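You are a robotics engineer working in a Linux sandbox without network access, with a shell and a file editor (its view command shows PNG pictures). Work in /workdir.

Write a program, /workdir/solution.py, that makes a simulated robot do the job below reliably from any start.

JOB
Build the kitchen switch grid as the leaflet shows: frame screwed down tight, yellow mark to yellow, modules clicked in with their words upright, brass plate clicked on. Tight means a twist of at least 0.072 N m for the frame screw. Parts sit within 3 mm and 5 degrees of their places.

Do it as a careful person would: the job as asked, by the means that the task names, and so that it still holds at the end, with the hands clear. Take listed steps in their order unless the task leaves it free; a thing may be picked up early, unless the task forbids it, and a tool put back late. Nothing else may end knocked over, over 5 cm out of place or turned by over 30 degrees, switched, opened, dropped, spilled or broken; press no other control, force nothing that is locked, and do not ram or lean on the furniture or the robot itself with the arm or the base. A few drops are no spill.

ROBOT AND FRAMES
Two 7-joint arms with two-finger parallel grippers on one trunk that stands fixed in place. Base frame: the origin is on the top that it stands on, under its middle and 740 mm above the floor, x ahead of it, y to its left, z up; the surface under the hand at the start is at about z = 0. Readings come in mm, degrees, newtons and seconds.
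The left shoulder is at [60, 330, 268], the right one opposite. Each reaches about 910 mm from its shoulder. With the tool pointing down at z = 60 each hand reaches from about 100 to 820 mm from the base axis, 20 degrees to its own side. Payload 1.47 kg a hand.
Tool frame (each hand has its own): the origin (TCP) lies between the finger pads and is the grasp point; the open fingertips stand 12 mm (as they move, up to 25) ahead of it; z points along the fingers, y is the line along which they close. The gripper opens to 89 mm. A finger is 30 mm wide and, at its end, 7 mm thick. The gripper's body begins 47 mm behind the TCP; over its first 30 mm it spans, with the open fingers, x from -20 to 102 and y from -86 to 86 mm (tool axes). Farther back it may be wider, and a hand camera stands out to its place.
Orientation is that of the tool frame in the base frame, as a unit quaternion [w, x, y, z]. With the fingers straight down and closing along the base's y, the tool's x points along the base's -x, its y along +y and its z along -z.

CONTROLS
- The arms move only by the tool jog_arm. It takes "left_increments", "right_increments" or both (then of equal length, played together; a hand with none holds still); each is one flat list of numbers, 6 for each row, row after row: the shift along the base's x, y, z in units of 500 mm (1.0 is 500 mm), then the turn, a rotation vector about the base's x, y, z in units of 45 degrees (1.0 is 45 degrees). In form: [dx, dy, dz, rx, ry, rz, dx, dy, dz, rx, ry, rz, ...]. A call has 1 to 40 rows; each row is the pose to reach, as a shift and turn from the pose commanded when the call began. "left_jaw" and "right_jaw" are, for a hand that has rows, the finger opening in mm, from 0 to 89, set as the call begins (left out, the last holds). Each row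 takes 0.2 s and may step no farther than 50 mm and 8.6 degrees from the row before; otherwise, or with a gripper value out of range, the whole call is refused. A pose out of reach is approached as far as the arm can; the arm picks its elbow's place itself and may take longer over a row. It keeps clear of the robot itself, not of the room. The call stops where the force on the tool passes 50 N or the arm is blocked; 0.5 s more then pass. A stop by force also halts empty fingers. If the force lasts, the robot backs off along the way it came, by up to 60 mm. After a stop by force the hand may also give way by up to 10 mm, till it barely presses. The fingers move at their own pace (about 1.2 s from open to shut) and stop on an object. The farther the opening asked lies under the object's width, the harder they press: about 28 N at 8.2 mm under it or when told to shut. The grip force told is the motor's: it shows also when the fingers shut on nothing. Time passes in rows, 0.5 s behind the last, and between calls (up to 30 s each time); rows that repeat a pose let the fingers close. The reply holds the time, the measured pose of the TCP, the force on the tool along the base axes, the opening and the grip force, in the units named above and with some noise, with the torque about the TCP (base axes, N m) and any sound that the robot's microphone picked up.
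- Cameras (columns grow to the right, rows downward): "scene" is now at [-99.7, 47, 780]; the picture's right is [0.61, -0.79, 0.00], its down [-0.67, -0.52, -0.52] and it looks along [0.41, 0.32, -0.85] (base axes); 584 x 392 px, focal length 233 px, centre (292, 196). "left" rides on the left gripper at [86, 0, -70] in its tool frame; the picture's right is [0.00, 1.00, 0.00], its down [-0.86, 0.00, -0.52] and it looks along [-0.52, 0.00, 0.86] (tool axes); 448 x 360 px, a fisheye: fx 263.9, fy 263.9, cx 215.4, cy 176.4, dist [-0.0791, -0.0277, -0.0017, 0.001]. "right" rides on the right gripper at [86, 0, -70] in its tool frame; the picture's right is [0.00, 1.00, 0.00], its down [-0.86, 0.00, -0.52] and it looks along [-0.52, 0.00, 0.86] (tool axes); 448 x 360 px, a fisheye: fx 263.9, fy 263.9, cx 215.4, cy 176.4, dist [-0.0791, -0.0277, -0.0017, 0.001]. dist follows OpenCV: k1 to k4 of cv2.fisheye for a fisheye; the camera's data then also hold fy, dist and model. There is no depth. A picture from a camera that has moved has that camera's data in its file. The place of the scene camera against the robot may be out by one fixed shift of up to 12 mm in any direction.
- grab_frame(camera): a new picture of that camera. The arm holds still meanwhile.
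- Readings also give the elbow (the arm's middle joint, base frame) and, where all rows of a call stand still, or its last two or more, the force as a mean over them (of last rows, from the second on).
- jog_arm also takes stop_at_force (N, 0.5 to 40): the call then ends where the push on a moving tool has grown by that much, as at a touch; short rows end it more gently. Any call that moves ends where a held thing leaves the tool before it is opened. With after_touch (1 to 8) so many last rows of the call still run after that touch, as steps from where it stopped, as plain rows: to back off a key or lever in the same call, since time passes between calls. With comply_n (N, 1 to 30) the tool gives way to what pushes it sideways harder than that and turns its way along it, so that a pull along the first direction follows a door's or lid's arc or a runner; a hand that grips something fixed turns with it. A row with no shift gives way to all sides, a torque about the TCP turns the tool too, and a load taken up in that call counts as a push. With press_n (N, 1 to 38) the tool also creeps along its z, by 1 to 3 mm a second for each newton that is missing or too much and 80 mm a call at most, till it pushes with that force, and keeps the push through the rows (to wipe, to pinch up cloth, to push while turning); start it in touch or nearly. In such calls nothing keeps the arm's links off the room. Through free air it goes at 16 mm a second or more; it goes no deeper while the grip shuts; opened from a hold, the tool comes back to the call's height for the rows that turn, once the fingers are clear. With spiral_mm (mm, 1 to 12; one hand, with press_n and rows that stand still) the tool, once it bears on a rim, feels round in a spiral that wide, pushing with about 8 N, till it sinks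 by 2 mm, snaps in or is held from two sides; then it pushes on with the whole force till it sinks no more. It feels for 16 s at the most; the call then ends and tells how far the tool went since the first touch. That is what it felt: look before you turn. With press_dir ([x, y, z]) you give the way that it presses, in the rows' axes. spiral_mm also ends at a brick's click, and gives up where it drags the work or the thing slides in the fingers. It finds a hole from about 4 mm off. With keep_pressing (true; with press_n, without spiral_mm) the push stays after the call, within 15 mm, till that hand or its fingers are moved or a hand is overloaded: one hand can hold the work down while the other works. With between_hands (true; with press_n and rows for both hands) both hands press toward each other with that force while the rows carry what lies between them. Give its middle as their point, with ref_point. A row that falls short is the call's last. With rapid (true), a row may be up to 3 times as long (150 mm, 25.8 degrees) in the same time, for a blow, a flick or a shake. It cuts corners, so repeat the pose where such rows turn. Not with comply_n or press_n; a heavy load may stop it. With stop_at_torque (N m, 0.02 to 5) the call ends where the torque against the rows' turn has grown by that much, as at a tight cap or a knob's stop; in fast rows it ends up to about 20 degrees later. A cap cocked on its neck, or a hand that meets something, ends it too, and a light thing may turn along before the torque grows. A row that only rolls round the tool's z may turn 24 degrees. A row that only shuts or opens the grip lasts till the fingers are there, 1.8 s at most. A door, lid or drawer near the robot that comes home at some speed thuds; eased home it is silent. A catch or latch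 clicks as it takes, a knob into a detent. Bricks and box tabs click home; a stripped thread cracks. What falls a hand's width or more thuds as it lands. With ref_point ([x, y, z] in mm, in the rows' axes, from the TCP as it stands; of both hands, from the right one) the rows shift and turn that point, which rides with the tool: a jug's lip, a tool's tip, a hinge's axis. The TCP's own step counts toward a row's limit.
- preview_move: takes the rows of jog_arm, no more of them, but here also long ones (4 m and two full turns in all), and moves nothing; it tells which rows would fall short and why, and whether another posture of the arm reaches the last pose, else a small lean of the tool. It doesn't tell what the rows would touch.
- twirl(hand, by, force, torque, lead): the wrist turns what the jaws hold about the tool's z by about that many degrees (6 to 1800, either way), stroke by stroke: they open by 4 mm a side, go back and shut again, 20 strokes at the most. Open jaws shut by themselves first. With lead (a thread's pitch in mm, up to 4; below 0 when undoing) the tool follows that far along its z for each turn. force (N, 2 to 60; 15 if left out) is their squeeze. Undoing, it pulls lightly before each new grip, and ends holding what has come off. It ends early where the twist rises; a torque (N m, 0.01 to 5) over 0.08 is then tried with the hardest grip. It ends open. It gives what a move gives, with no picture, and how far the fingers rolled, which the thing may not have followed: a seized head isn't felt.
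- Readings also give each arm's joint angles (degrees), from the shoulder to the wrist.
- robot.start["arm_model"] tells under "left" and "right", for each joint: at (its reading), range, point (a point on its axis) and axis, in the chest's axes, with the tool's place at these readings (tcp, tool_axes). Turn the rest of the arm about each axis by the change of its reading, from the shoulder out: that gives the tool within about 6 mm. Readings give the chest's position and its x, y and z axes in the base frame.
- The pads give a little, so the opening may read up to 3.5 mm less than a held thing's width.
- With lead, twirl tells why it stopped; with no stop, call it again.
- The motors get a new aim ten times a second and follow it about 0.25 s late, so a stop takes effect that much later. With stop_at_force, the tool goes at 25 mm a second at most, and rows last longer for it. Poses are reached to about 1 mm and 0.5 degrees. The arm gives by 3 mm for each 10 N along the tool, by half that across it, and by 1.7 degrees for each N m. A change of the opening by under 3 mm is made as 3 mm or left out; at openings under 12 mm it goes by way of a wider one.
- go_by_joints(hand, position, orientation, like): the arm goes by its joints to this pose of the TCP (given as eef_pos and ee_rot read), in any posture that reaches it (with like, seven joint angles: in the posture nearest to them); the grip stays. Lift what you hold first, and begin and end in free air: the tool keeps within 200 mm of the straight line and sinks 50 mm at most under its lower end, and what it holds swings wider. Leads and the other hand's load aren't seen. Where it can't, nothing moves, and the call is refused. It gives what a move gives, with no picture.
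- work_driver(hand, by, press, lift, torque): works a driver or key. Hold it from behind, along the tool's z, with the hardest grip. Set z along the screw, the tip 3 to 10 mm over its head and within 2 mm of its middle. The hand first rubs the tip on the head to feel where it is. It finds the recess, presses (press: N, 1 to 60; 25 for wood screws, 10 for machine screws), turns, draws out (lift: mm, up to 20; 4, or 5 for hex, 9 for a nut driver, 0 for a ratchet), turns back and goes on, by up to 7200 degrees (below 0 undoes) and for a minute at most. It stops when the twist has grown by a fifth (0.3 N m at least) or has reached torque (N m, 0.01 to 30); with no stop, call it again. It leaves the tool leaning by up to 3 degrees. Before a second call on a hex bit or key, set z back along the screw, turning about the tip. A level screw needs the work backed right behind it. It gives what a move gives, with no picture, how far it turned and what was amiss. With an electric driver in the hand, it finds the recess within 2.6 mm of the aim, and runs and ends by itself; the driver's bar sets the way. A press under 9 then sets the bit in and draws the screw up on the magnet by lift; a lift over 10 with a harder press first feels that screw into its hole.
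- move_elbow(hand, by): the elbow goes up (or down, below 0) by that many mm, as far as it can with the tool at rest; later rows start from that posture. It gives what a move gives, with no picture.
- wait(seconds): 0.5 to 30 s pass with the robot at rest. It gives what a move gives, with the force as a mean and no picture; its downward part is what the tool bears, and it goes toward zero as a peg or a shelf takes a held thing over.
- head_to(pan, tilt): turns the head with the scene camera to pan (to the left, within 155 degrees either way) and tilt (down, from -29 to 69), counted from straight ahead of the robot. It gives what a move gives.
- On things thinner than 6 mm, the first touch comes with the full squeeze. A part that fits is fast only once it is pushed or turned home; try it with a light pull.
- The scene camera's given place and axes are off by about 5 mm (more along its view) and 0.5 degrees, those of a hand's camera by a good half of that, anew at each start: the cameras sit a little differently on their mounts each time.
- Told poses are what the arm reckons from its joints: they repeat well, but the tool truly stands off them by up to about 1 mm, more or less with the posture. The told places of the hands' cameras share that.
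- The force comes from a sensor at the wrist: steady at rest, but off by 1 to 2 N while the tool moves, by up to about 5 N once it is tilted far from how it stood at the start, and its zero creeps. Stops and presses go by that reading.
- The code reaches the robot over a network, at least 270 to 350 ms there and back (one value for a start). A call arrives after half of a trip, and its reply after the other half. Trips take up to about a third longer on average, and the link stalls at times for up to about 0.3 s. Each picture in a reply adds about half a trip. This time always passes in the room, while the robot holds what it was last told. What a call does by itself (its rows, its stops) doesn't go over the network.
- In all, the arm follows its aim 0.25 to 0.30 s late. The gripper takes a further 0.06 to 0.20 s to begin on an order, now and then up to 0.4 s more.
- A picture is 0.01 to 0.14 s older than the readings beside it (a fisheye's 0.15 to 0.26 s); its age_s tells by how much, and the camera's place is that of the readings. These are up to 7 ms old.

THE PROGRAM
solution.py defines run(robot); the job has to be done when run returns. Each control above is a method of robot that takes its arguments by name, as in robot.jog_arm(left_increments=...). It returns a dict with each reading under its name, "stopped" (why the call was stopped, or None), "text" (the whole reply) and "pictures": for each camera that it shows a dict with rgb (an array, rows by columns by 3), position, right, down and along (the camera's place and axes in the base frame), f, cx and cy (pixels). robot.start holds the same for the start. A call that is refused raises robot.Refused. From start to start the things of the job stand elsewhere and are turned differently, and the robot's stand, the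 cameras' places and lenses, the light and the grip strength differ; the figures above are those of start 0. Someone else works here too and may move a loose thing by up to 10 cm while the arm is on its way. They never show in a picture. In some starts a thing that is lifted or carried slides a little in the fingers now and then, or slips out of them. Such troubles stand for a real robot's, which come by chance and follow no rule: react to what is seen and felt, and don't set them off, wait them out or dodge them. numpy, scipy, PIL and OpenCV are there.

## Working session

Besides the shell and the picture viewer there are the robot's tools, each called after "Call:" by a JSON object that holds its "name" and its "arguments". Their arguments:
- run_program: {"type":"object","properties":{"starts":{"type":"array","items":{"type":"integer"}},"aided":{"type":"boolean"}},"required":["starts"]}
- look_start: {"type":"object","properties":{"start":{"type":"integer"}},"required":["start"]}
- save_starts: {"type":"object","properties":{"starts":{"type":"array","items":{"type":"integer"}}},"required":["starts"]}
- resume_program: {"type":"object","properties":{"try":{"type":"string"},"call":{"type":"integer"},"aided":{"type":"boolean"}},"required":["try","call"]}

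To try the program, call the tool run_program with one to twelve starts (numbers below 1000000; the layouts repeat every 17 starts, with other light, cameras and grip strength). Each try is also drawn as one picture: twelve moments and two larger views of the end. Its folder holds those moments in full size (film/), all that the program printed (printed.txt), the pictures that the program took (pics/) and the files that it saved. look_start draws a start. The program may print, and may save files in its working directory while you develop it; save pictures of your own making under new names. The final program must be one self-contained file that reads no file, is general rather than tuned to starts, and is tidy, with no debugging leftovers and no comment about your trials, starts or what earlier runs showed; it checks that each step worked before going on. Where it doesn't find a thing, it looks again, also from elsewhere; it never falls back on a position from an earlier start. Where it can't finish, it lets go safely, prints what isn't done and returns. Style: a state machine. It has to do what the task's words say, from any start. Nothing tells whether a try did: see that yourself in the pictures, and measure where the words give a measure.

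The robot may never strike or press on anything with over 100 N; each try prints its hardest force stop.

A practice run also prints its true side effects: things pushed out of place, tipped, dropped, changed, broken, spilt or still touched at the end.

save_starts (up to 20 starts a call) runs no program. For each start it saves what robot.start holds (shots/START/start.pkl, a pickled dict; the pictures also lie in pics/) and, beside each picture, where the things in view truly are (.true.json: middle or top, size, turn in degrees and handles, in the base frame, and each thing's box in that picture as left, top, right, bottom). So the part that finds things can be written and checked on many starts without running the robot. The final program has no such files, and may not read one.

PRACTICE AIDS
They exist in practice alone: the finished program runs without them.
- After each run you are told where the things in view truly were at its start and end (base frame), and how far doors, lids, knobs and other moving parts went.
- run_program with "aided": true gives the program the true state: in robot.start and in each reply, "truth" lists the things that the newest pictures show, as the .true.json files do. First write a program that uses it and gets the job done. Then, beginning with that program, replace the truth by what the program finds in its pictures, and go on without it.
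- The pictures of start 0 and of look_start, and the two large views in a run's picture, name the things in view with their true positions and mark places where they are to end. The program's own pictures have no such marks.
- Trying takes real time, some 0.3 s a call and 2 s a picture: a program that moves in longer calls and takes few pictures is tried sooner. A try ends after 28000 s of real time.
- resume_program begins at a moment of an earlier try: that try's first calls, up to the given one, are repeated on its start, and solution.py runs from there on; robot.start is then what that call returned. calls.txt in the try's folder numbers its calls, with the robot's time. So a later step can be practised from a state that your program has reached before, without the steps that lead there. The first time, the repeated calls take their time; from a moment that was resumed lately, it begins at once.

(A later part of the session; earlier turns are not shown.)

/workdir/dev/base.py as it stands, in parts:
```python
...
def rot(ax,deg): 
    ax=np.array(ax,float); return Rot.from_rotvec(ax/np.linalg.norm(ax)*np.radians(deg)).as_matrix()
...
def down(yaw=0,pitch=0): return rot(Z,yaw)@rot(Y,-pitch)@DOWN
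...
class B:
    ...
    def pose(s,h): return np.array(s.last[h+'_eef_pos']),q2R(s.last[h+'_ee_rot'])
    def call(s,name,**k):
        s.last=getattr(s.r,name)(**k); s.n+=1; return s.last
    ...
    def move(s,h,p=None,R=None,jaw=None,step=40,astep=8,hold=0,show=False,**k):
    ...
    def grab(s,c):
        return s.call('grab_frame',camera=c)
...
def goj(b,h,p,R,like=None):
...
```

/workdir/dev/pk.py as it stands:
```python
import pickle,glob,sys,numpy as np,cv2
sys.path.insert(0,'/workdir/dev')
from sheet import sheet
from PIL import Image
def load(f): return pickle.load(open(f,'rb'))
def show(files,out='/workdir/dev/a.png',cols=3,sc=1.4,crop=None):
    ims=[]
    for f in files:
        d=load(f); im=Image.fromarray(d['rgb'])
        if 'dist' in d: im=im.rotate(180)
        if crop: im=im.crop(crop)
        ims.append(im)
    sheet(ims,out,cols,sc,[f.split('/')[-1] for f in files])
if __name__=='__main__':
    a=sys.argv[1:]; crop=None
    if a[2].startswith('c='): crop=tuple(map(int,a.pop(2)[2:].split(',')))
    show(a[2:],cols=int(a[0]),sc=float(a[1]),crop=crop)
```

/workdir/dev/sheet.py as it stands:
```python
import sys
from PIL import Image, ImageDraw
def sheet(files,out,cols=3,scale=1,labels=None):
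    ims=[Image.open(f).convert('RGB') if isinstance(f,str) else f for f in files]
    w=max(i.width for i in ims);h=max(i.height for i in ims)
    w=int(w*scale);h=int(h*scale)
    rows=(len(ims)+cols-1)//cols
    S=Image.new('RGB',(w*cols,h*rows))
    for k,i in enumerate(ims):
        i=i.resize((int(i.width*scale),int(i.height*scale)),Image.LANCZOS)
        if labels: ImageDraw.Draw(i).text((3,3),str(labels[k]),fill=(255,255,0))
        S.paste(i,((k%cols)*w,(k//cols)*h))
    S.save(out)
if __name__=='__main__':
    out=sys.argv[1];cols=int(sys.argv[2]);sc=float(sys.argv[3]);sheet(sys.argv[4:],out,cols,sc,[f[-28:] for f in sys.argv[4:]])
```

View /workdir/dev/a.png

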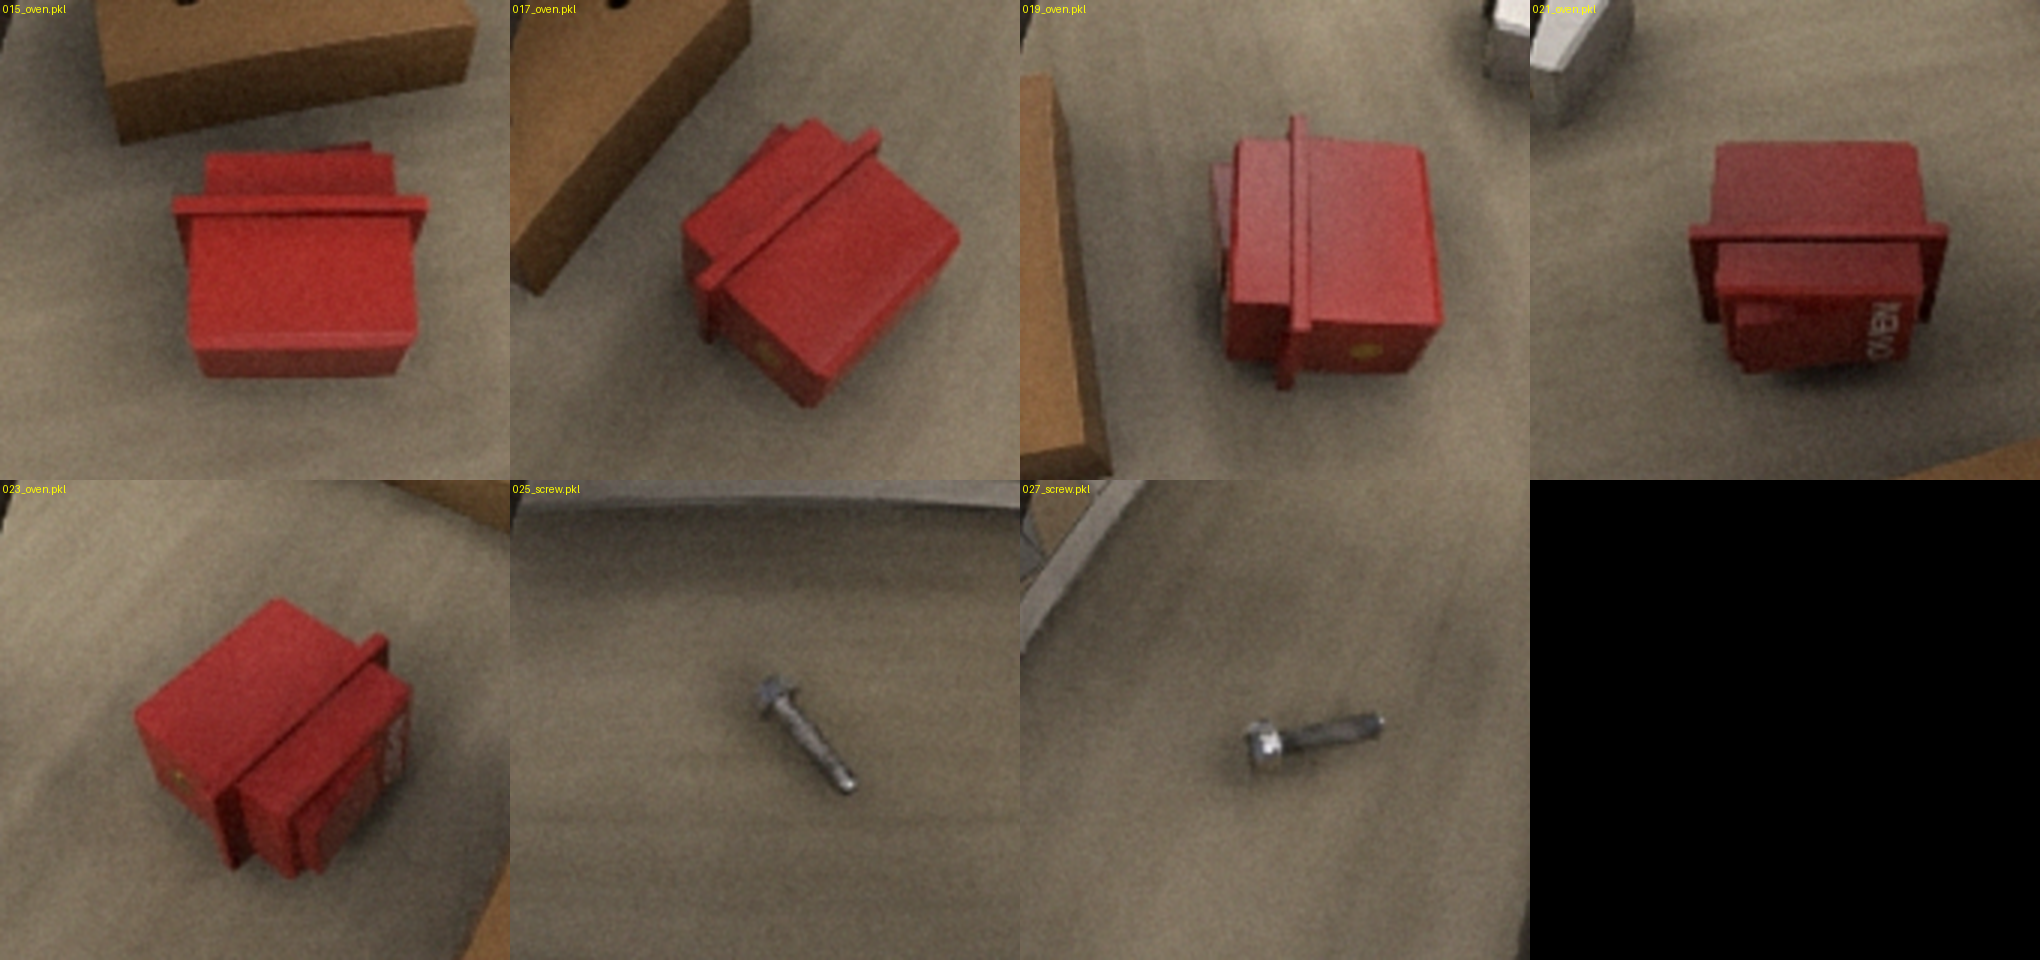

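```bash
cd /workdir; python3 dev/pk.py 3 1.4 runs/004_start1/{046_fing,049_fing,052_fing,047_own,050_own,053_own,013_box,009_box,054_scene}.pkl
```

```text
(no output)
```

View /workdir/dev/a.png

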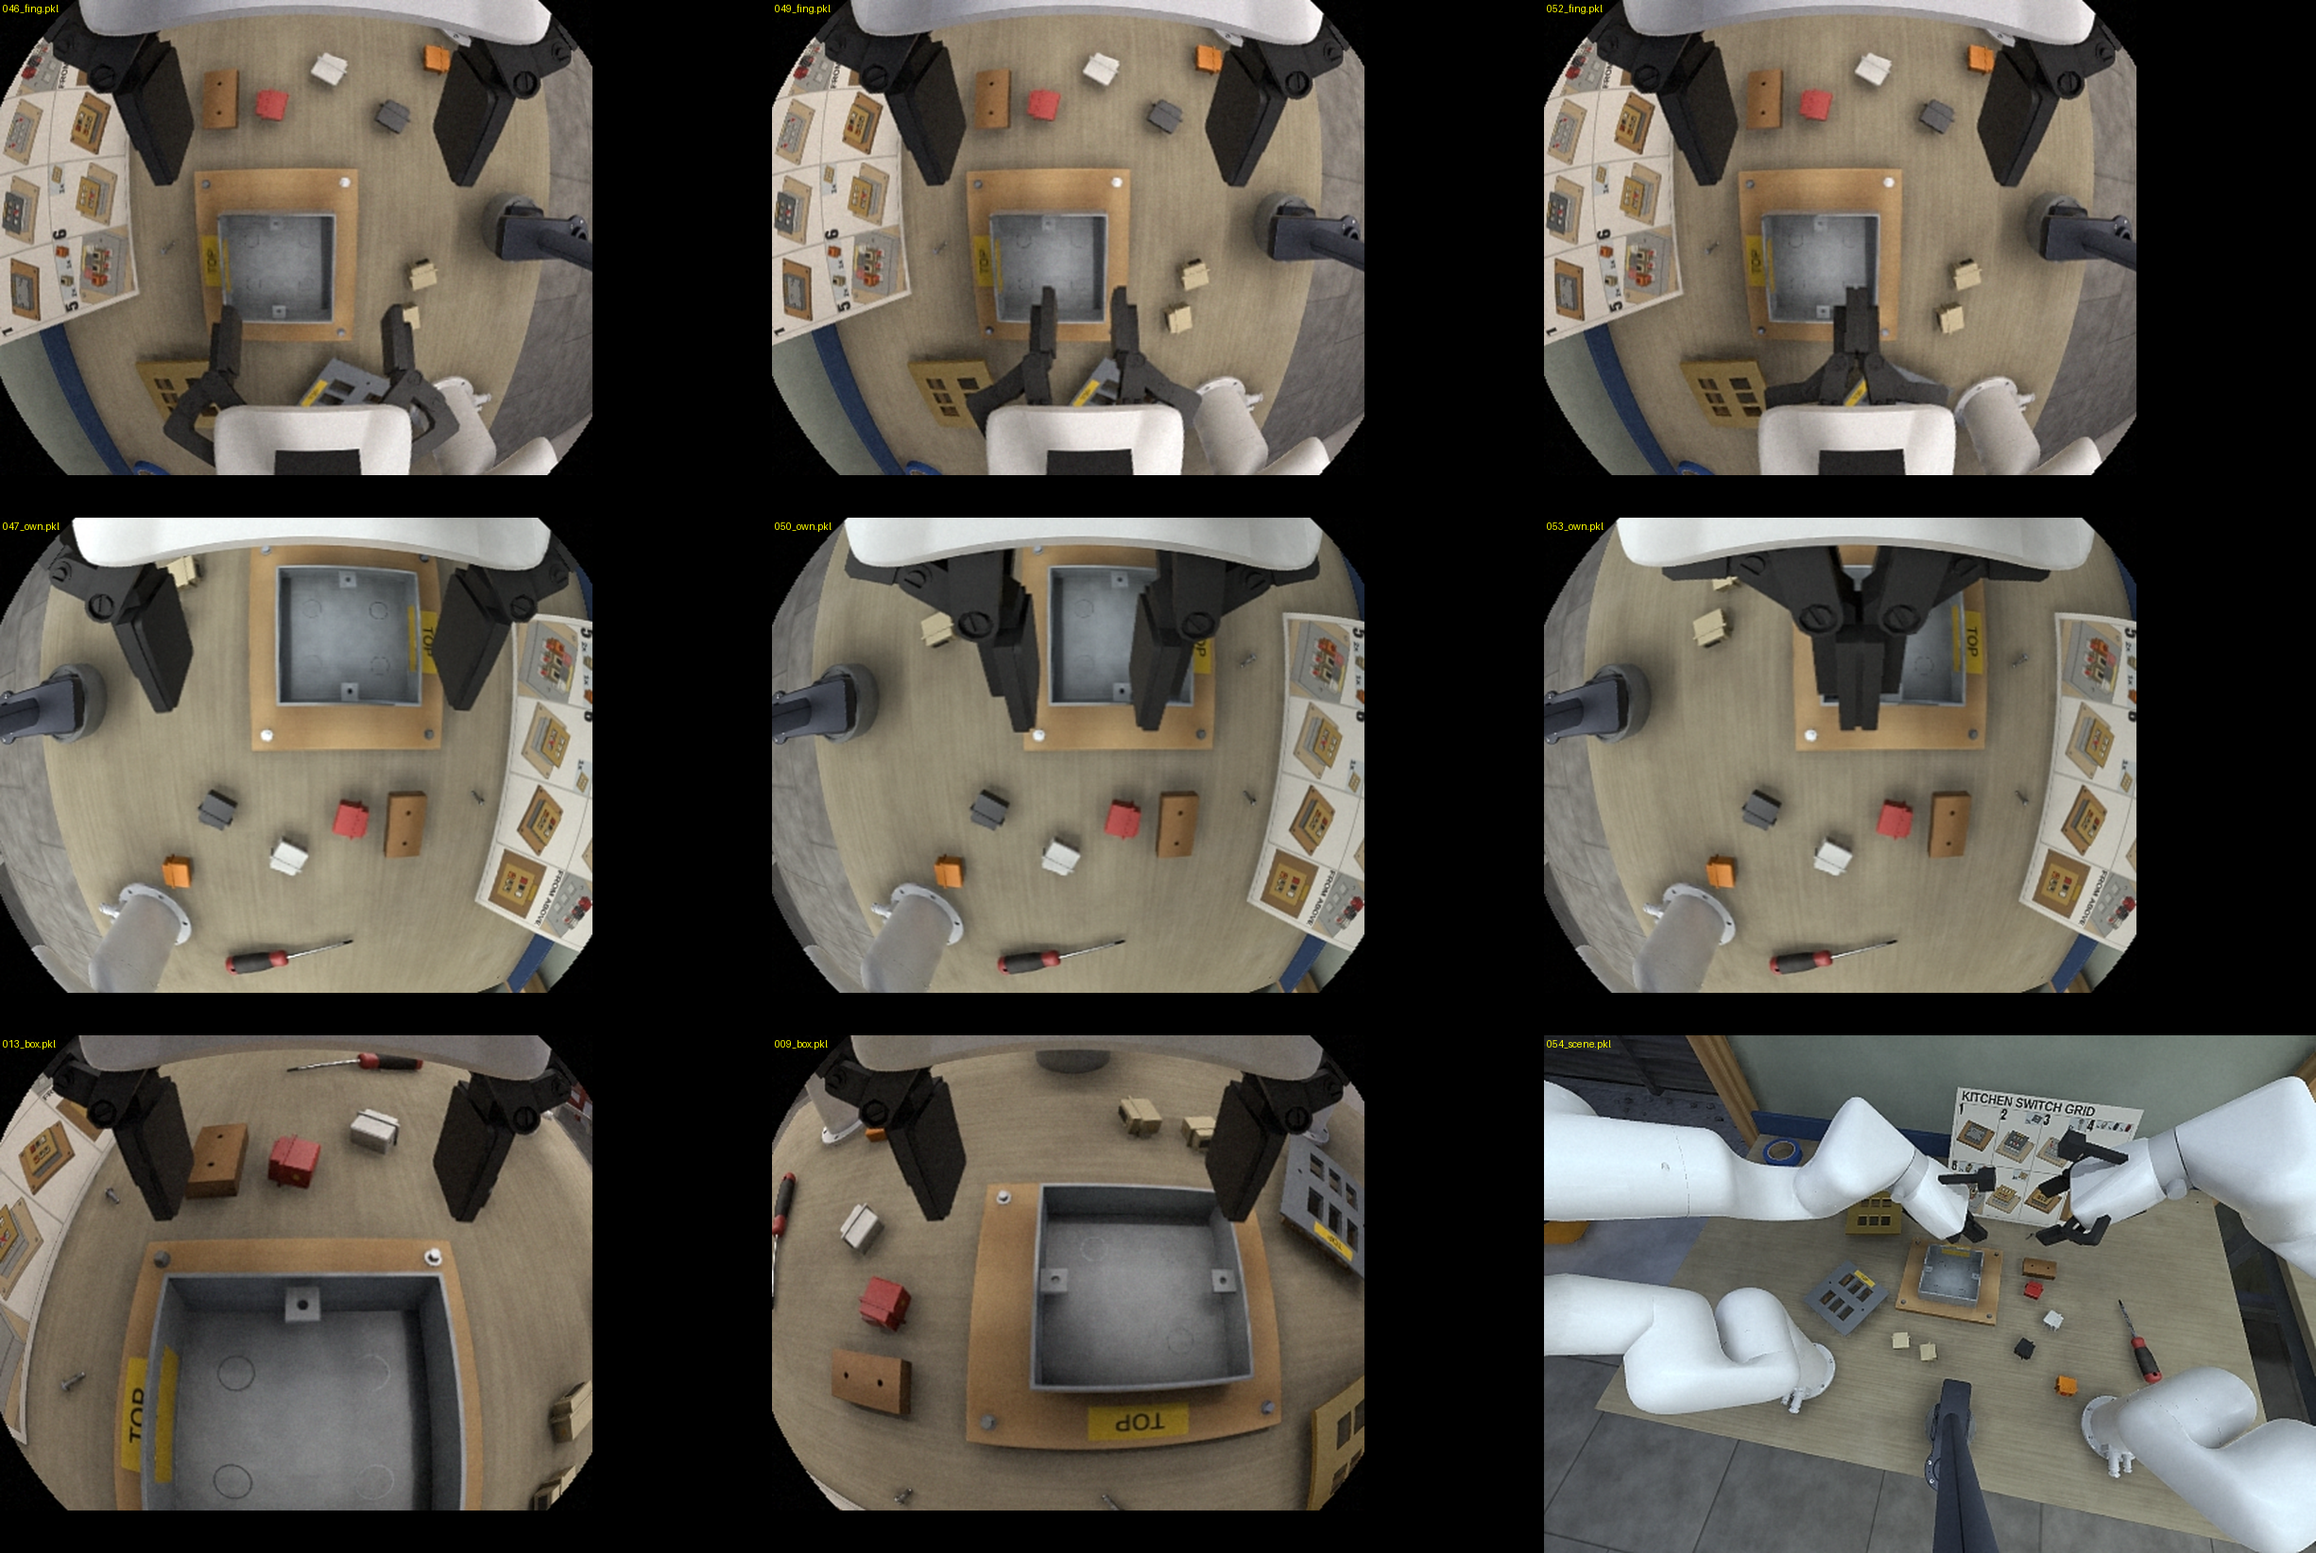

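```bash
cd /workdir; cat > dev/vis.py <<'E'
import sys; sys.path.insert(0,'/workdir/dev')
from base import *
from pk import load
import glob
from scipy.optimize import least_squares
from scipy.ndimage import map_coordinates
from PIL import Image
from sheet import sheet
class View:
    def __init__(s,p,cal=None):
        s.p=p;s.rgb=p['rgb'];s.pos0=np.array(p['position'],float)
        s.R0=Rot.from_matrix(np.array([p['right'],p['down'],p['along']],float).T).as_matrix()
        s.f=p['f'];s.c=np.array([p['cx'],p['cy']]);s.k=p.get('dist');s.setcal(np.zeros(6) if cal is None else cal)
        s.img=cv2.GaussianBlur(s.rgb.astype(np.float32),(0,0),.6)
    def setcal(s,c):
        s.pos=s.pos0+s.R0@c[:3];s.R=s.R0@cv2.Rodrigues(np.radians(c[3:6]))[0]
        s.cc=s.c+(c[6:8] if len(c)>6 else 0); s.ff=s.f+(c[8] if len(c)>8 else 0)
    def project(s,P):
        q=(np.asarray(P,float)-s.pos)@s.R
        if s.k is None: return q[...,:2]/q[...,2:]*s.ff+s.cc
        r=np.hypot(q[...,0],q[...,1])+1e-9;t=np.arctan2(r,q[...,2]);t2=t*t;k=s.k
        d=t*(1+t2*(k[0]+t2*(k[1]+t2*(k[2]+t2*k[3]))))
        return q[...,:2]*(d/r)[...,None]*s.ff+s.cc
    def rays(s,uv):
        m=(np.asarray(uv,float)-s.cc)/s.ff
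        if s.k is None: d=np.concatenate([m,np.ones_like(m[...,:1])],-1)
        else:
            r=np.hypot(m[...,0],m[...,1])+1e-9;k=s.k;T=np.linspace(0,1.3,400);t2=T*T
            t=np.interp(r,T*(1+t2*(k[0]+t2*(k[1]+t2*(k[2]+t2*k[3])))),T)
            d=np.concatenate([m*(np.sin(t)/r)[...,None],np.cos(t)[...,None]],-1)
        return d@s.R.T
    def plane(s,uv,z):
        d=s.rays(uv);return s.pos+d*((z-s.pos[2])/d[...,2])[...,None]
    def ortho(s,c,ax,ay,hw,hh,res):
        u=np.arange(-hw,hw+1e-6,res);v=np.arange(hh,-hh-1e-6,-res)
        P=np.array(c)+u[None,:,None]*ax+v[:,None,None]*ay
        uv=s.project(P).astype(np.float32)
        return cv2.remap(s.rgb,uv[...,0],uv[...,1],cv2.INTER_CUBIC)
def sample(img,uv):
    sh=uv.shape[:-1];m=uv.reshape(-1,1,2).astype(np.float32)
    o=[cv2.remap(img,m[i:i+30000],None,cv2.INTER_LINEAR,borderMode=cv2.BORDER_REPLICATE) for i in range(0,len(m),30000)]
    return np.concatenate(o).reshape(*sh,-1)
def segs(S,n):
    S=np.array(S,float);P=[];T=[]
    for (a,b),k in zip(S,n):
        t=(np.arange(k)+1)/(k+1);P.append(a+(b-a)*t[:,None]);T.append(np.tile((b-a)/np.linalg.norm(b-a),(k,1)))
    return np.vstack(P),np.vstack(T)
def rect(x0,x1,y0,y1,z):
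    c=[(x0,y0,z),(x1,y0,z),(x1,y1,z),(x0,y1,z)];return [(c[i],c[(i+1)%4]) for i in range(4)]
def circ(x,y,z,r,n=12):
    a=np.arange(n)*2*np.pi/n
    return np.c_[x+r*np.cos(a),y+r*np.sin(a),z+0*a],np.c_[-np.sin(a),np.cos(a),0*a]
def search(v,P,T,rad):
    uv=v.project(P);t=v.project(P+T*.5)-uv;t/=np.linalg.norm(t,axis=1)[:,None]+1e-9;n=np.c_[-t[:,1],t[:,0]]
    o=np.arange(-rad-1,rad+1.01,.25)
    g=uv[:,None,None]+o[None,:,None,None]*n[:,None,None]+np.array([-1,0,1])[None,None,:,None]*t[:,None,None]
    pr=np.sqrt(sample(v.img,g).mean(2)+8)
    G=np.linalg.norm(pr[:,4:]-pr[:,:-4],axis=2);oo=o[2:-2]
    pk=(G[:,1:-1]>=G[:,:-2])&(G[:,1:-1]>=G[:,2:])
    sc=np.where(pk,G[:,1:-1]*np.exp(-.5*(oo[1:-1]/rad*1.3)**2),0);i=sc.argmax(1)+1;r=np.arange(len(P))
    a,b,c=G[r,i-1],G[r,i],G[r,i+1];d=oo[i]+.125*(a-c)/np.minimum(a-2*b+c,-1e-6)
    ok=(sc.max(1)>.35)&(pr.min((1,2))>0)&(uv[:,0]>10)&(uv[:,0]<437)&(uv[:,1]>4)&(uv[:,1]<300)
    return uv+n*d[:,None],n,ok
def draw(v,P,sc=3,crop=None,pts=None):
    im=cv2.resize(v.rgb,None,fx=sc,fy=sc,interpolation=cv2.INTER_CUBIC)
    for u in v.project(P): cv2.circle(im,tuple(np.int32((u+.5)*sc*16-8)),16,(0,255,0),-1,cv2.LINE_AA,4)
    if crop is not None:
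        u=v.project(P);lo=np.maximum((u.min(0)-crop)*sc,0).astype(int);hi=((u.max(0)+crop)*sc).astype(int);im=im[lo[1]:hi[1],lo[0]:hi[0]]
    return Image.fromarray(im).rotate(180)
E
cat > dev/t1.py <<'E'
from vis import *
V=[View(load(f)) for f in sorted(glob.glob('../runs/004_start1/*box.pkl'))]
ims=[Image.fromarray(v.ortho([335,35,65],-Y,X,125,125,.5)) for v in V[:4]]
V=[View(load(f)) for f in sorted(glob.glob('../runs/004_start1/*frame.pkl'))]
R=rot(Z,-120)
ims+=[Image.fromarray(v.ortho([241,287,34],R[:,0],R[:,1],80,80,.32)) for v in V[:2]]
V=[View(load(f)) for f in sorted(glob.glob('../runs/004_start1/*plate.pkl'))]
R=rot(Z,-80)
ims+=[Image.fromarray(v.ortho([505,286,31],R[:,0],R[:,1],80,80,.32)) for v in V[:2]]
sheet(ims,'a.png',4)
E
cd dev; python3 t1.py
```

```text
(no output)
```

View /workdir/dev/a.png

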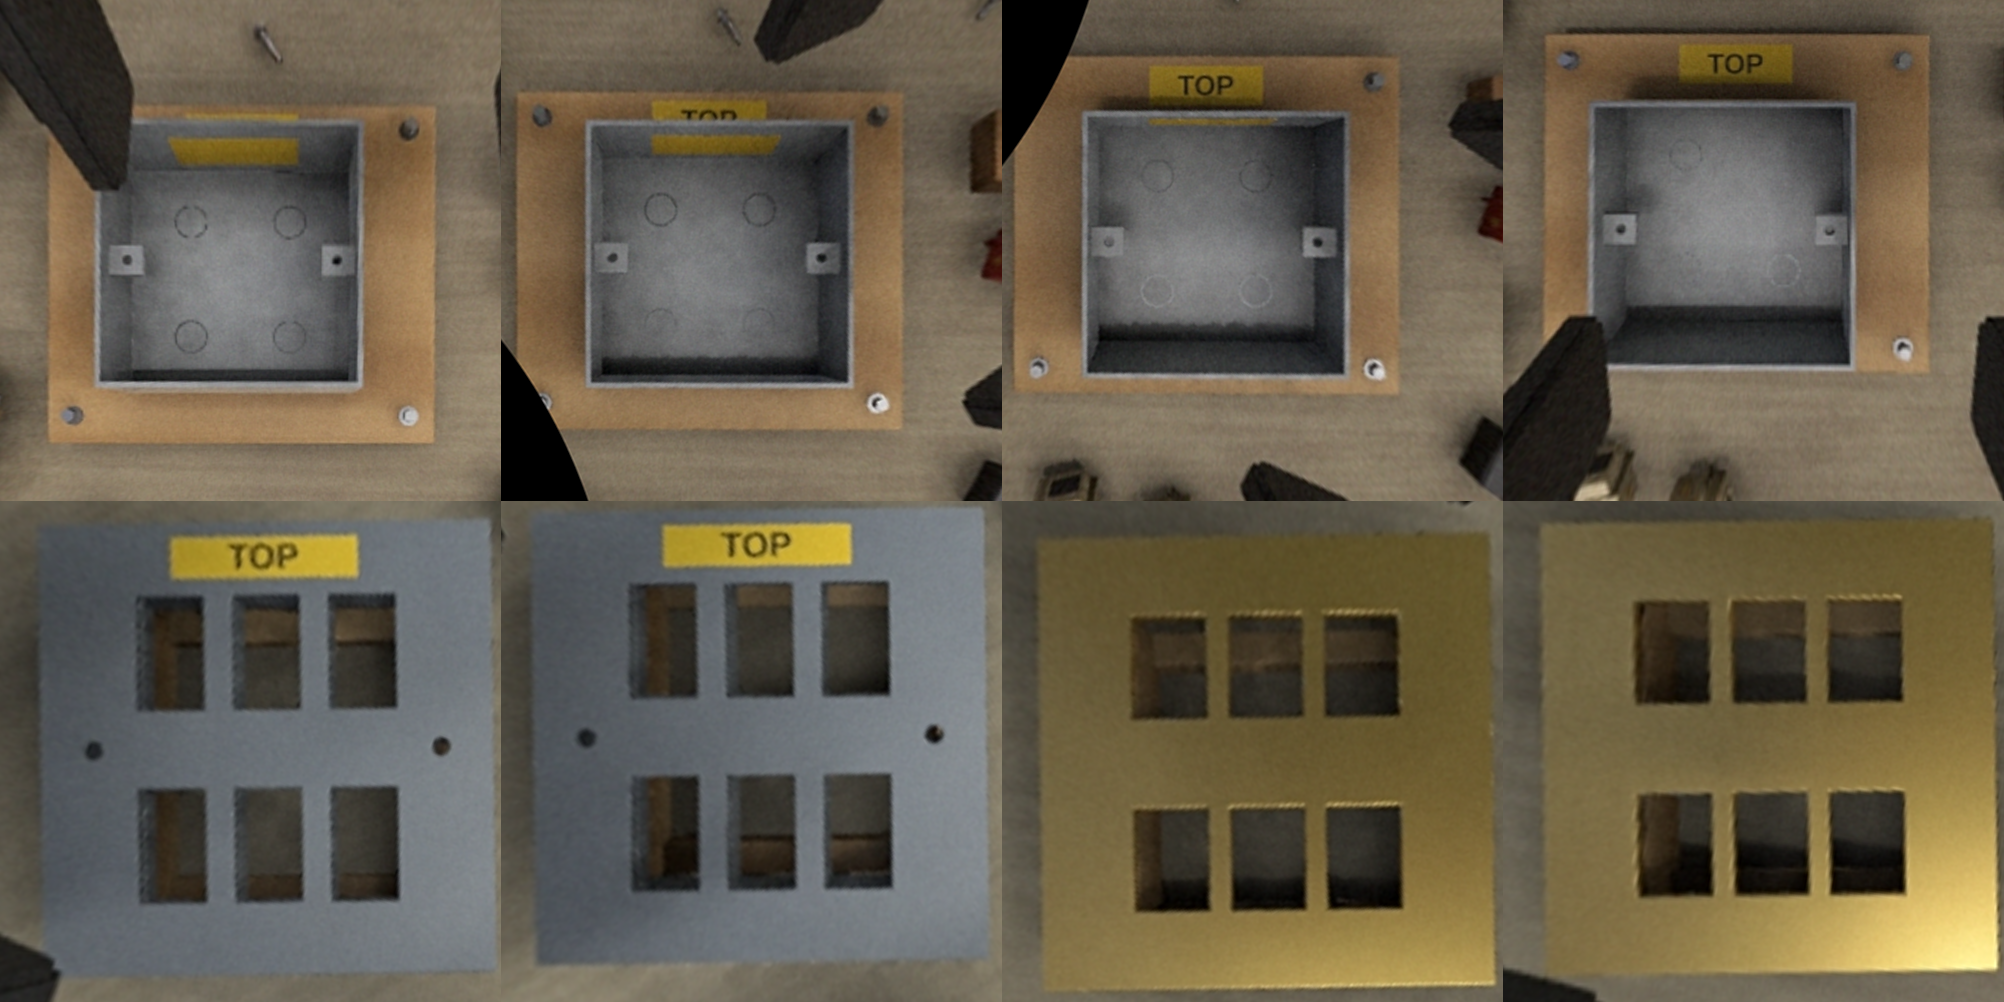

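```bash
cd /workdir/dev; cat >> vis.py <<'E'
def bundle(V,model,x0,free,rads=(8,5,3,2,2),calfree=6,cal0=None,prior=.02):
    """model(dict)->list of (P,T) ; x0 dict"""
    x=dict(x0);cal=np.zeros(9) if cal0 is None else cal0.copy()
    for rad in rads:
        obs=[]
        for v in V:
            v.setcal(cal);P,T=model(x,v);obs.append(search(v,P,T,rad))
        def res(p):
            y=dict(x);y.update(zip(free,p));c=cal.copy();c[:calfree]=p[len(free):];r=[]
            for v,(uv,n,ok) in zip(V,obs):
                v.setcal(c);r.append(((v.project(model(y,v)[0])-uv)*n).sum(1)[ok])
            return np.concatenate(r+[c[:calfree]*prior])
        o=least_squares(res,[x[k] for k in free]+list(cal[:calfree]),loss='cauchy',f_scale=max(.3,rad/6))
        x.update(zip(free,o.x));cal[:calfree]=o.x[len(free):]
    for v in V: v.setcal(cal)
    print({k:round(float(x[k]),2) for k in free},'cal',np.round(cal,2),'med',np.median(abs(o.fun)).round(3),'inl',(abs(o.fun)<.7).mean().round(2))
    return x,cal
def place(P,T,x,y,yaw):
    R=rot(Z,yaw);return P@R.T+[x,y,0],T@R.T
E
cat > t2.py <<'E'
from vis import *
V=[View(load(f)) for f in sorted(glob.glob('../runs/004_start1/*box.pkl'))]
def box(m,v):
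    a=m['a'];i=m['i']
    S=rect(-a,a,-a,a,m['z'])+rect(-i,i,-i,i,m['z'])+rect(m['bx0'],m['bx1'],m['by0'],m['by1'],m['bz'])
    P,T=segs(S,[14]*12);L=[(P,T)]
    for s in(-1,1):
        L.append(circ(s*m['hx'],0,m['lz'],m['hr'],8))
        L.append(segs(rect(s*m['lx'],s*i,-m['ly'],m['ly'],m['lz']),[3]*4))
    return place(np.vstack([l[0] for l in L]),np.vstack([l[1] for l in L]),m['x'],m['y'],m['yaw'])
x0=dict(x=337,y=47,yaw=-90,a=69,i=67,z=57,bx0=-115,bx1=115,by0=-100,by1=100,bz=18,hx=56,hr=2.2,lz=53,lx=48,ly=8)
x,cal=bundle(V,box,x0,['x','y','yaw','z','bz'],(12,8,6))
x,cal=bundle(V,box,x,list(x0),(6,4,2,1.5,1.5,1.2),cal0=cal)
np.save('calR.npy',cal)
ims=[draw(v,box(x,v)[0],2,10) for v in V[1:4]]
x,cal=bundle(V,box,x,list(x0),(1.5,1.2),cal0=cal,calfree=9)
def frame(m,v):
    a=m['a'];S=rect(-a,a,-a,a,m['z']);n=[14]*4
    for i in(-1,0,1):
        for j in(-1,1):
            S+=rect(i*m['px']-m['w'],i*m['px']+m['w'],j*m['py']-m['h']+m['oy'],j*m['py']+m['h']+m['oy'],m['z']);n+=[4]*4
    L=[segs(S,n)]
    if 'hx' in m:
        for s in(-1,1):L.append(circ(s*m['hx'],0,m['z'],m['hr'],8))
    return place(np.vstack([l[0] for l in L]),np.vstack([l[1] for l in L]),m['x'],m['y'],m['yaw'])
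V=[View(load(f)) for f in sorted(glob.glob('../runs/004_start1/*frame.pkl'))]
x0=dict(x=241,y=287,yaw=-120,a=73,z=34,px=31,py=31,w=11,h=18.2,oy=0,hx=56,hr=3)
x,cal=bundle(V,frame,x0,['x','y','yaw'],(10,7,5))
x,cal=bundle(V,frame,x,[k for k in x0 if k!='a'],(3,2,1.5),cal0=cal)
ims+=[draw(V[0],frame(x,0)[0],2,10)]
V=[View(load(f)) for f in sorted(glob.glob('../runs/004_start1/*plate.pkl'))]
x0=dict(x=505,y=286,yaw=-80,a=73,z=31,px=31,py=31,w=12,h=16.5,oy=0)
x,cal=bundle(V,frame,x0,['x','y','yaw'],(8,5,3),cal0=cal)
x,cal=bundle(V,frame,x,[k for k in x0],(3,2,1.5),cal0=cal)
np.save('calL.npy',cal)
ims+=[draw(v,frame(x,0)[0],2,10) for v in V[:2]]
sheet(ims,'a.png',3)
E
python3 t2.py
```

```text
{'x': 337.18, 'y': 49.93, 'yaw': -88.04, 'z': 58.4, 'bz': 27.07} cal [ 3.58  1.63 -0.33 -0.17 -0.23 -2.3   0.    0.    0.  ] med 1.1 inl 0.35
{'x': 339.26, 'y': 50.68, 'yaw': -89.83, 'a': 67.2, 'i': 67.2, 'z': 60.21, 'bx0': -117.16, 'bx1': 120.8, 'by0': -101.03, 'by1': 107.21, 'bz': 19.45, 'hx': 55.54, 'hr': 0.08, 'lz': 51.69, 'lx': 49.34, 'ly': 6.37} cal [ 2.83  2.86  1.37  0.15 -0.04 -0.32  0.    0.    0.  ] med 0.182 inl 0.93
{'x': 339.29, 'y': 50.78, 'yaw': -89.85, 'a': 67.34, 'i': 67.33, 'z': 59.85, 'bx0': -117.64, 'bx1': 121.14, 'by0': -101.37, 'by1': 107.55, 'bz': 18.98, 'hx': 55.6, 'hr': -0.04, 'lz': 51.52, 'lx': 49.4, 'ly': 6.41} cal [ 2.77  2.78  2.21  0.16  0.18 -0.28  0.88  0.02 -1.06] med 0.188 inl 0.93
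{'x': 241.28, 'y': 287.0, 'yaw': -114.02} cal [-3.99  4.81  0.34  0.02  1.98 -4.85  0.    0.    0.  ] med 0.223 inl 0.93
{'x': 241.28, 'y': 286.99, 'yaw': -115.01, 'z': 33.09, 'px': 30.99, 'py': 31.04, 'w': 10.79, 'h': 18.31, 'oy': -0.04, 'hx': 55.89, 'hr': 2.43} cal [-2.98  4.7   1.21  0.1   1.67 -3.96  0.    0.    0.  ] med 0.119 inl 0.98
{'x': 504.53, 'y': 286.23, 'yaw': -97.21} cal [22.81  8.93  1.38  0.17 -6.3  16.82  0.    0.    0.  ] med 0.192 inl 0.97
{'x': 505.39, 'y': 286.2, 'yaw': -130.0, 'a': 38.91, 'z': 90.25, 'px': 16.56, 'py': 16.52, 'w': 6.33, 'h': 8.73, 'oy': -0.11} cal [ 2.853e+01  3.755e+01  4.304e+01  3.000e-02 -1.805e+01  4.739e+01
  0.000e+00  0.000e+00  0.000e+00] med 0.157 inl 0.98
```

View /workdir/dev/a.png

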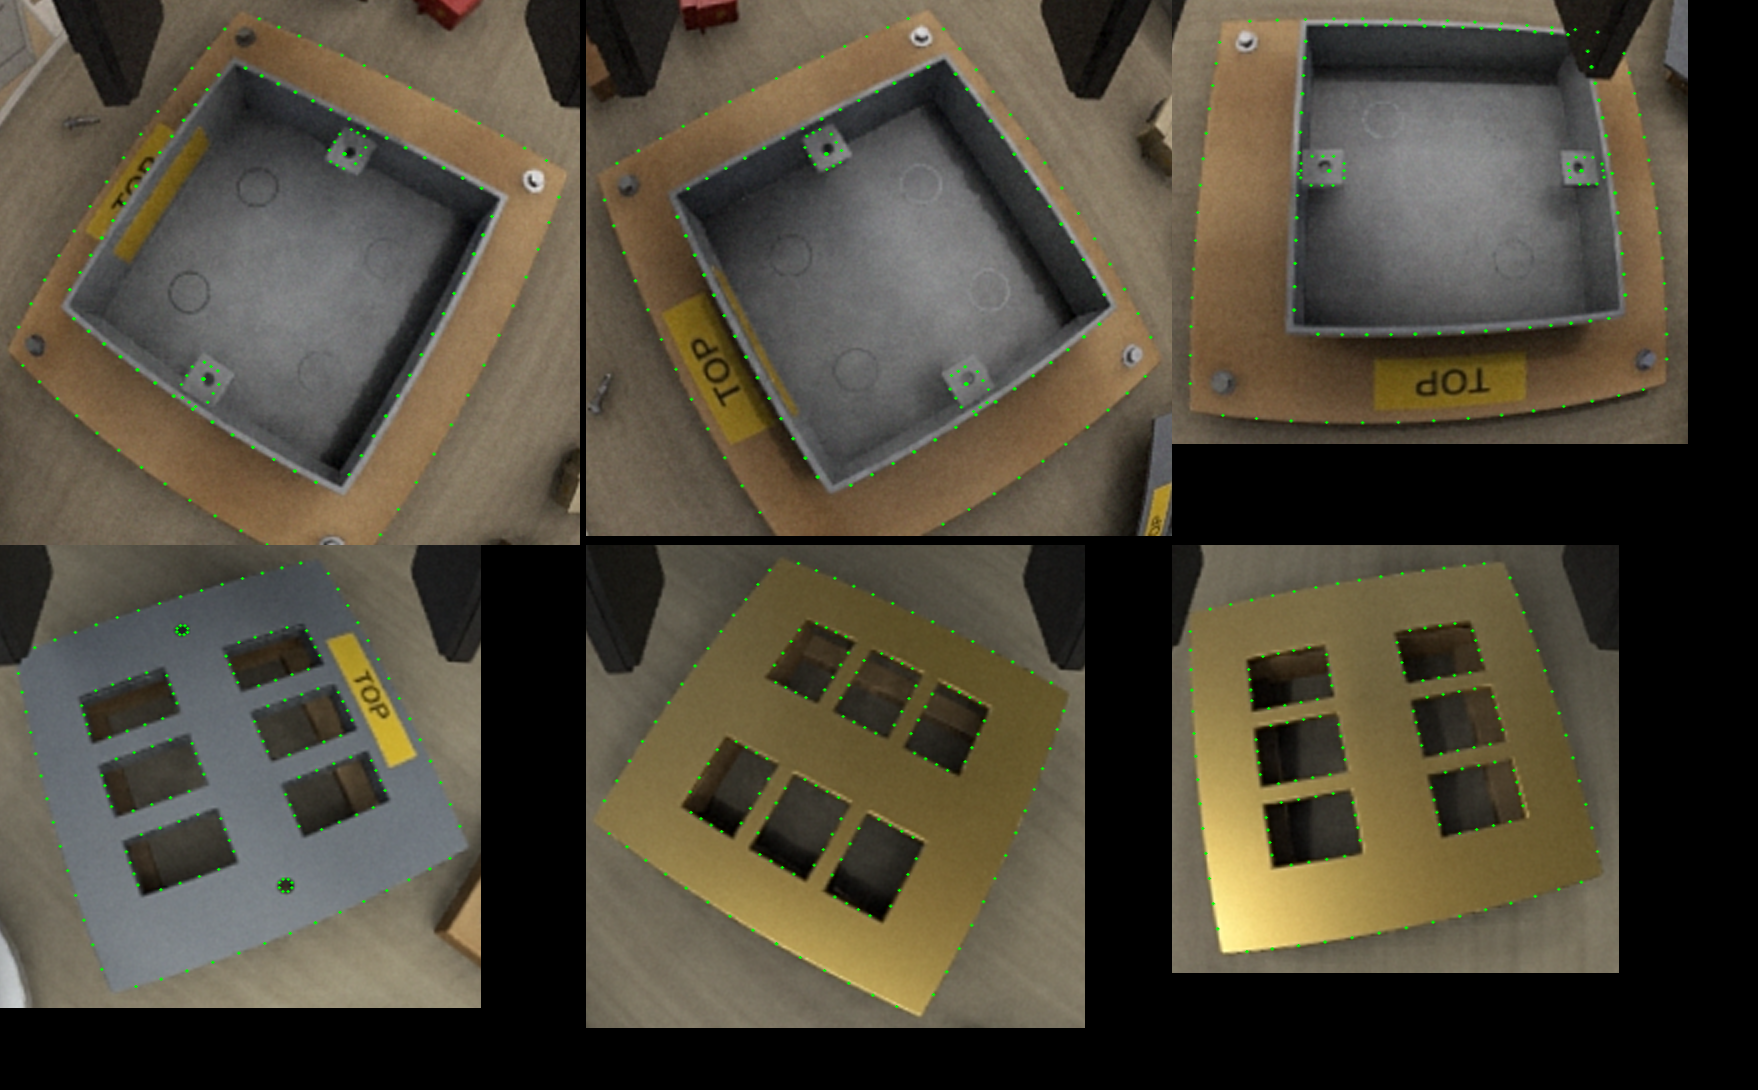

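```bash
cd /workdir; cat >> dev/base.py <<'E'
def snd(r):
    return [l for l in r['text'].split('\n') if not l.startswith(('left_','right_','chest','head','t:','left joints','right joints'))]
def _move(s,h,p=None,R=None,jaw=None,step=40,astep=8,hold=0,d=None,tag='',**k):
    p0,R0=s.cmd[h]
    p=p0 if p is None else np.array(p,float); R=R0 if R is None else R
    if d is not None: p=p+np.array(d,float)
    d=p-p0; rv=np.degrees(Rot.from_matrix(R@R0.T).as_rotvec())
    n=min(40-hold,max(1,int(np.ceil(max(np.linalg.norm(d)/step,np.linalg.norm(rv)/astep)))))
    fr=[(i+1)/n for i in range(n)]+[1]*hold
    a={h+'_increments':[float(v) for f in fr for v in list(d*f/500)+list(rv*f/45)]}
    if jaw is not None: a[h+'_jaw']=jaw
    r=s.call('jog_arm',**a,**k)
    pm,Rm=s.pose(h); s.cmd[h]=(p,R)
    if r['stopped'] or np.linalg.norm(pm-p)>3 or 'press_n' in k: s.cmd[h]=(pm,R)
    rep(s,h,tag,r,np.round(pm-p,1))
    return r
def rep(s,h,tag,r,e=''):
    print(s.n,tag,h[0],r[h+'_eef_pos'],e,'F',r[h+'_force'],'T',r[h+'_ft_torque'],'w',r[h+'_grip_width'],r[h+'_gripper_force'],r['stopped'] or '',snd(r) or '')
B.move=_move
def truth(b,name):
    r=b.call('grab_frame',camera='scene')
    for t in r['truth']:
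        if name in t['name']: print('   TRUE',t['name'],t['centre'],t['yaw'],t['tilt'],t['foot_top_z'])
E
cat > dev/e3.py <<'E'
def run(robot):
    b=B(robot)
    goj(b,'right',[430,-290,120],down(60))
    b.move('right',[430,-290,32])
    for w in (89,60,45,34,20,5,0):
        b.move('right',[430,-290,30],jaw=w,hold=5)
        b.move('right',d=[0,0,-25],step=1,stop_at_force=3,tag='touch%d'%w)
        b.move('right',d=[0,0,3])
    b.move('right',[430,-290,200],jaw=89)
    h='left'
    F=rot(Z,-120);c=np.array([241.2,287,34])
    g=c+F[:,1]*30
    goj(b,h,g+[0,0,100],down(150))
    b.move(h,jaw=50,hold=4)
    b.move(h,g+[0,0,30])
    b.move(h,g+[0,0,22-8],step=2,stop_at_force=5,tag='in')
    b.move(h,jaw=0,hold=5,tag='grip');b.grab(h,'held')
    b.move(h,d=[0,0,100]);b.grab(h,'held');truth(b,'grid')
    g=np.array([370,50,0.])
    b.move(h,g+[0,0,140],down(180));b.grab(h,'held');truth(b,'grid')
    goj(b,'right',[340,-150,130],rot(X,30)@down(90));b.grab('right','side')
    b.move(h,g+[0,0,92])
    b.move(h,g+[0,0,65],step=1,stop_at_force=6,tag='seat');b.grab('right','side');truth(b,'grid')
    b.move(h,jaw=50,hold=4)
    b.move(h,d=[0,0,80]);b.grab(h,'placed');truth(b,'grid');b.grab('right','side')
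E
cat dev/base.py dev/e3.py > solution.py
```

```text
(no output)
```

Call:
{"name": "run_program", "arguments": {"starts": [1], "aided": true}}

```text
start 1: the program ran to its end; ended at 86 s after 47 calls; force stops 0; side effects: none; picture: runs/005_start1/film.png
truly, at the start (base frame, mm): grid frame middle [241.0, 287.0, 28.0], turned -120.0 degrees; frame screw middle [501.0, 34.0, 3.0], turned -77.0 degrees; frame screw middle [517.0, -137.0, 3.0], turned 74.0 degrees; oven switch middle [350.0, -153.0, 13.0], turned 166.0 degrees; hob switch middle [193.0, -143.0, 13.0], turned 61.0 degrees; fridge switch middle [274.0, -203.0, 13.0], turned 59.0 degrees; neon indicator middle [124.0, -232.0, 13.0], turned -4.0 degrees; fuse module middle [146.0, 70.0, 12.0], turned 107.0 degrees; fuse module middle [163.0, 138.0, 12.0], turned -167.0 degrees; brass cover plate middle [505.0, 286.0, 27.0], turned -80.0 degrees; batten rest middle [505.0, 286.0, 11.0], turned -80.0 degrees; screw block middle [415.0, -165.0, 10.0], turned -90.0 degrees; batten rest middle [241.0, 287.0, 11.0], turned -120.0 degrees; leaflet middle [655.0, -104.0, 133.0], turned -91.0 degrees; cross screwdriver middle [266.0, -390.0, 15.0], turned 17.0 degrees
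truly, at the end (base frame, mm): grid frame middle [340.0, 49.0, 56.0], turned -90.0 degrees; frame screw middle [501.0, 34.0, 3.0], turned -77.0 degrees; frame screw middle [517.0, -137.0, 3.0], turned 74.0 degrees; oven switch middle [350.0, -153.0, 13.0], turned 166.0 degrees; hob switch middle [193.0, -143.0, 13.0], turned 61.0 degrees; fridge switch middle [274.0, -203.0, 13.0], turned 59.0 degrees; neon indicator middle [124.0, -232.0, 13.0], turned -4.0 degrees; fuse module middle [146.0, 70.0, 12.0], turned 107.0 degrees; fuse module middle [163.0, 138.0, 12.0], turned -167.0 degrees; brass cover plate middle [505.0, 286.0, 27.0], turned -80.0 degrees; screw block middle [415.0, -165.0, 10.0], turned -90.0 degrees; cross screwdriver middle [266.0, -390.0, 15.0], turned 17.0 degrees; batten rest middle [241.0, 287.0, 11.0], turned -120.0 degrees; leaflet middle [655.0, -104.0, 133.0], turned -91.0 degrees; batten rest middle [505.0, 286.0, 11.0], turned -80.0 degrees
0] w 0.0 22.5  
22 touch0 r [430.2, -289.8, 23.6] [ 0.2  0.2 18.6] F [-0.1, -0.3, 0.0] T [0.04, -0.01, 0.0] w 0.0 22.6 stopped in row 8 (right hand): the force on the tool changed by as much as was asked; the commanded pose now lies on the row's line, as far along as the tool got ["stopped in row 8 (right hand): the force on the tool changed by as much as was asked; the commanded pose now lies on the row's line, as far along as the tool got"]
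23  r [430.3, -289.8, 26.8] [0.1 0.  0.2] F [0.0, -0.1, -0.2] T [0.01, 0.0, 0.0] w 0.0 22.2  
24  r [429.1, -290.1, 200.2] [-0.9 -0.1  0.2] F [0.0, -0.1, -0.4] T [0.01, 0.01, 0.0] w 88.3 0.0  
25 goj left [267.2 272.  134. ] [267.4, 272.4, 133.8] like [ 16. -51.  -0. 172.   0.  58. -14.] got [ 15. -50.   0. 172.   0.  58. -15.] None 56.5
26  l [267.3, 272.0, 134.2] [-0.1 -0.4  0.4] F [0.0, -0.2, -0.5] T [0.04, 0.0, 0.0] w 49.9 0.0  
27  l [267.5, 271.1, 64.0] [ 0.3 -0.9  0. ] F [0.1, -0.3, -0.4] T [0.05, 0.02, 0.01] w 49.9 0.1  
28 in l [266.8, 271.9, 48.2] [-0.4 -0.1  0.2] F [0.1, -0.1, -0.1] T [0.01, 0.01, 0.01] w 49.9 0.2  
29 grip l [266.9, 271.9, 48.4] [-0.3 -0.1  0.4] F [0.1, -0.3, 0.1] T [0.04, -0.06, 0.0] w 40.0 27.2  
31  l [266.2, 271.9, 147.9] [-1.  -0.1 -0.1] F [-0.1, -0.2, -1.1] T [0.01, -0.04, 0.0] w 40.0 27.6  
   TRUE grid frame [241.0, 287.0, 128.0] -120.0 0 [122.0, 134.0]
34  l [370.2, 49.1, 140.2] [ 0.2 -0.9  0.2] F [0.1, -0.2, -1.2] T [0.03, -0.01, 0.0] w 40.0 27.7  
   TRUE grid frame [340.0, 49.0, 120.0] -90.0 0 [114.0, 126.0]
37 goj right [ 340 -150  130] [340.2, -150.3, 129.7] like [ 26. -23.  -6. 162.  43.  39.  76.] got [ 25. -23.  -5. 162.  44.  39.  76.] None 74.1
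39  l [369.6, 49.4, 91.9] [-0.4 -0.6 -0.1] F [0.1, 0.1, -1.2] T [-0.01, -0.02, 0.0] w 40.0 26.8  
40 seat l [370.4, 50.0, 83.6] [ 0.4  0.  18.6] F [0.2, 0.1, -1.3] T [-0.01, -0.02, 0.01] w 40.0 27.5 stopped in row 13 (left hand): the force on the tool changed by as much as was asked; the commanded pose now lies on the row's line, as far along as the tool got ["stopped in row 13 (left hand): the force on the tool changed by as much as was asked; the commanded pose now lies on the row's line, as far along as the tool got"]
   TRUE grid frame [340.0, 49.0, 63.0] -90.0 0 [56.0, 69.0]
43  l [370.3, 49.6, 83.2] [-0.1 -0.4 -0.4] F [0.0, -0.2, -0.3] T [0.03, 0.0, 0.01] w 49.6 0.1  
44  l [369.2, 49.6, 163.6] [-1.2 -0.4  0. ] F [-0.1, 0.1, -0.6] T [-0.01, -0.01, 0.0] w 49.6 0.1  
   TRUE grid frame [340.0, 49.0, 56.0] -90.0 0 [50.0, 62.0]
```

```bash
cd /workdir; grep touch runs/005_start1/printed.txt | cut -c1-130; python3 dev/pk.py 3 1.2 runs/005_start1/*.pkl
sed -i "s/r\['stopped'\] or '',snd(r) or '')/(r['stopped'] or '')[:70],[x for x in snd(r) if x!=r['stopped']] or '')/" dev/base.py
```

```text
4 touch89 r [430.4, -289.7, 11.4] [0.4 0.3 6.4] F [-0.2, -0.1, 0.2] T [0.01, -0.03, 0.0] w 88.8 0.1 stopped in row 21 (right hand)
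7 touch60 r [430.3, -289.7, 20.2] [ 0.3  0.3 15.2] F [-0.1, -0.2, 0.3] T [0.05, -0.04, 0.0] w 60.0 0.1 stopped in row 12 (right ha
10 touch45 r [429.6, -289.6, 22.8] [-0.4  0.4 17.8] F [0.0, 0.1, 0.2] T [-0.02, 0.0, 0.01] w 44.9 0.0 stopped in row 9 (right hand
13 touch34 r [430.2, -290.9, 24.0] [ 0.2 -0.9 19. ] F [-0.4, -0.2, 0.3] T [0.03, -0.02, 0.01] w 34.0 0.1 stopped in row 8 (right h
16 touch20 r [429.8, -289.8, 24.4] [-0.2  0.2 19.4] F [0.1, 0.2, 0.1] T [-0.02, -0.01, 0.0] w 19.9 0.0 stopped in row 7 (right han
19 touch5 r [429.8, -289.9, 24.0] [-0.2  0.1 19. ] F [-0.2, 0.1, 0.1] T [-0.02, -0.03, 0.0] w 4.0 0.1 stopped in row 8 (right hand
22 touch0 r [430.2, -289.8, 23.6] [ 0.2  0.2 18.6] F [-0.1, -0.3, 0.0] T [0.04, -0.01, 0.0] w 0.0 22.6 stopped in row 8 (right han
```

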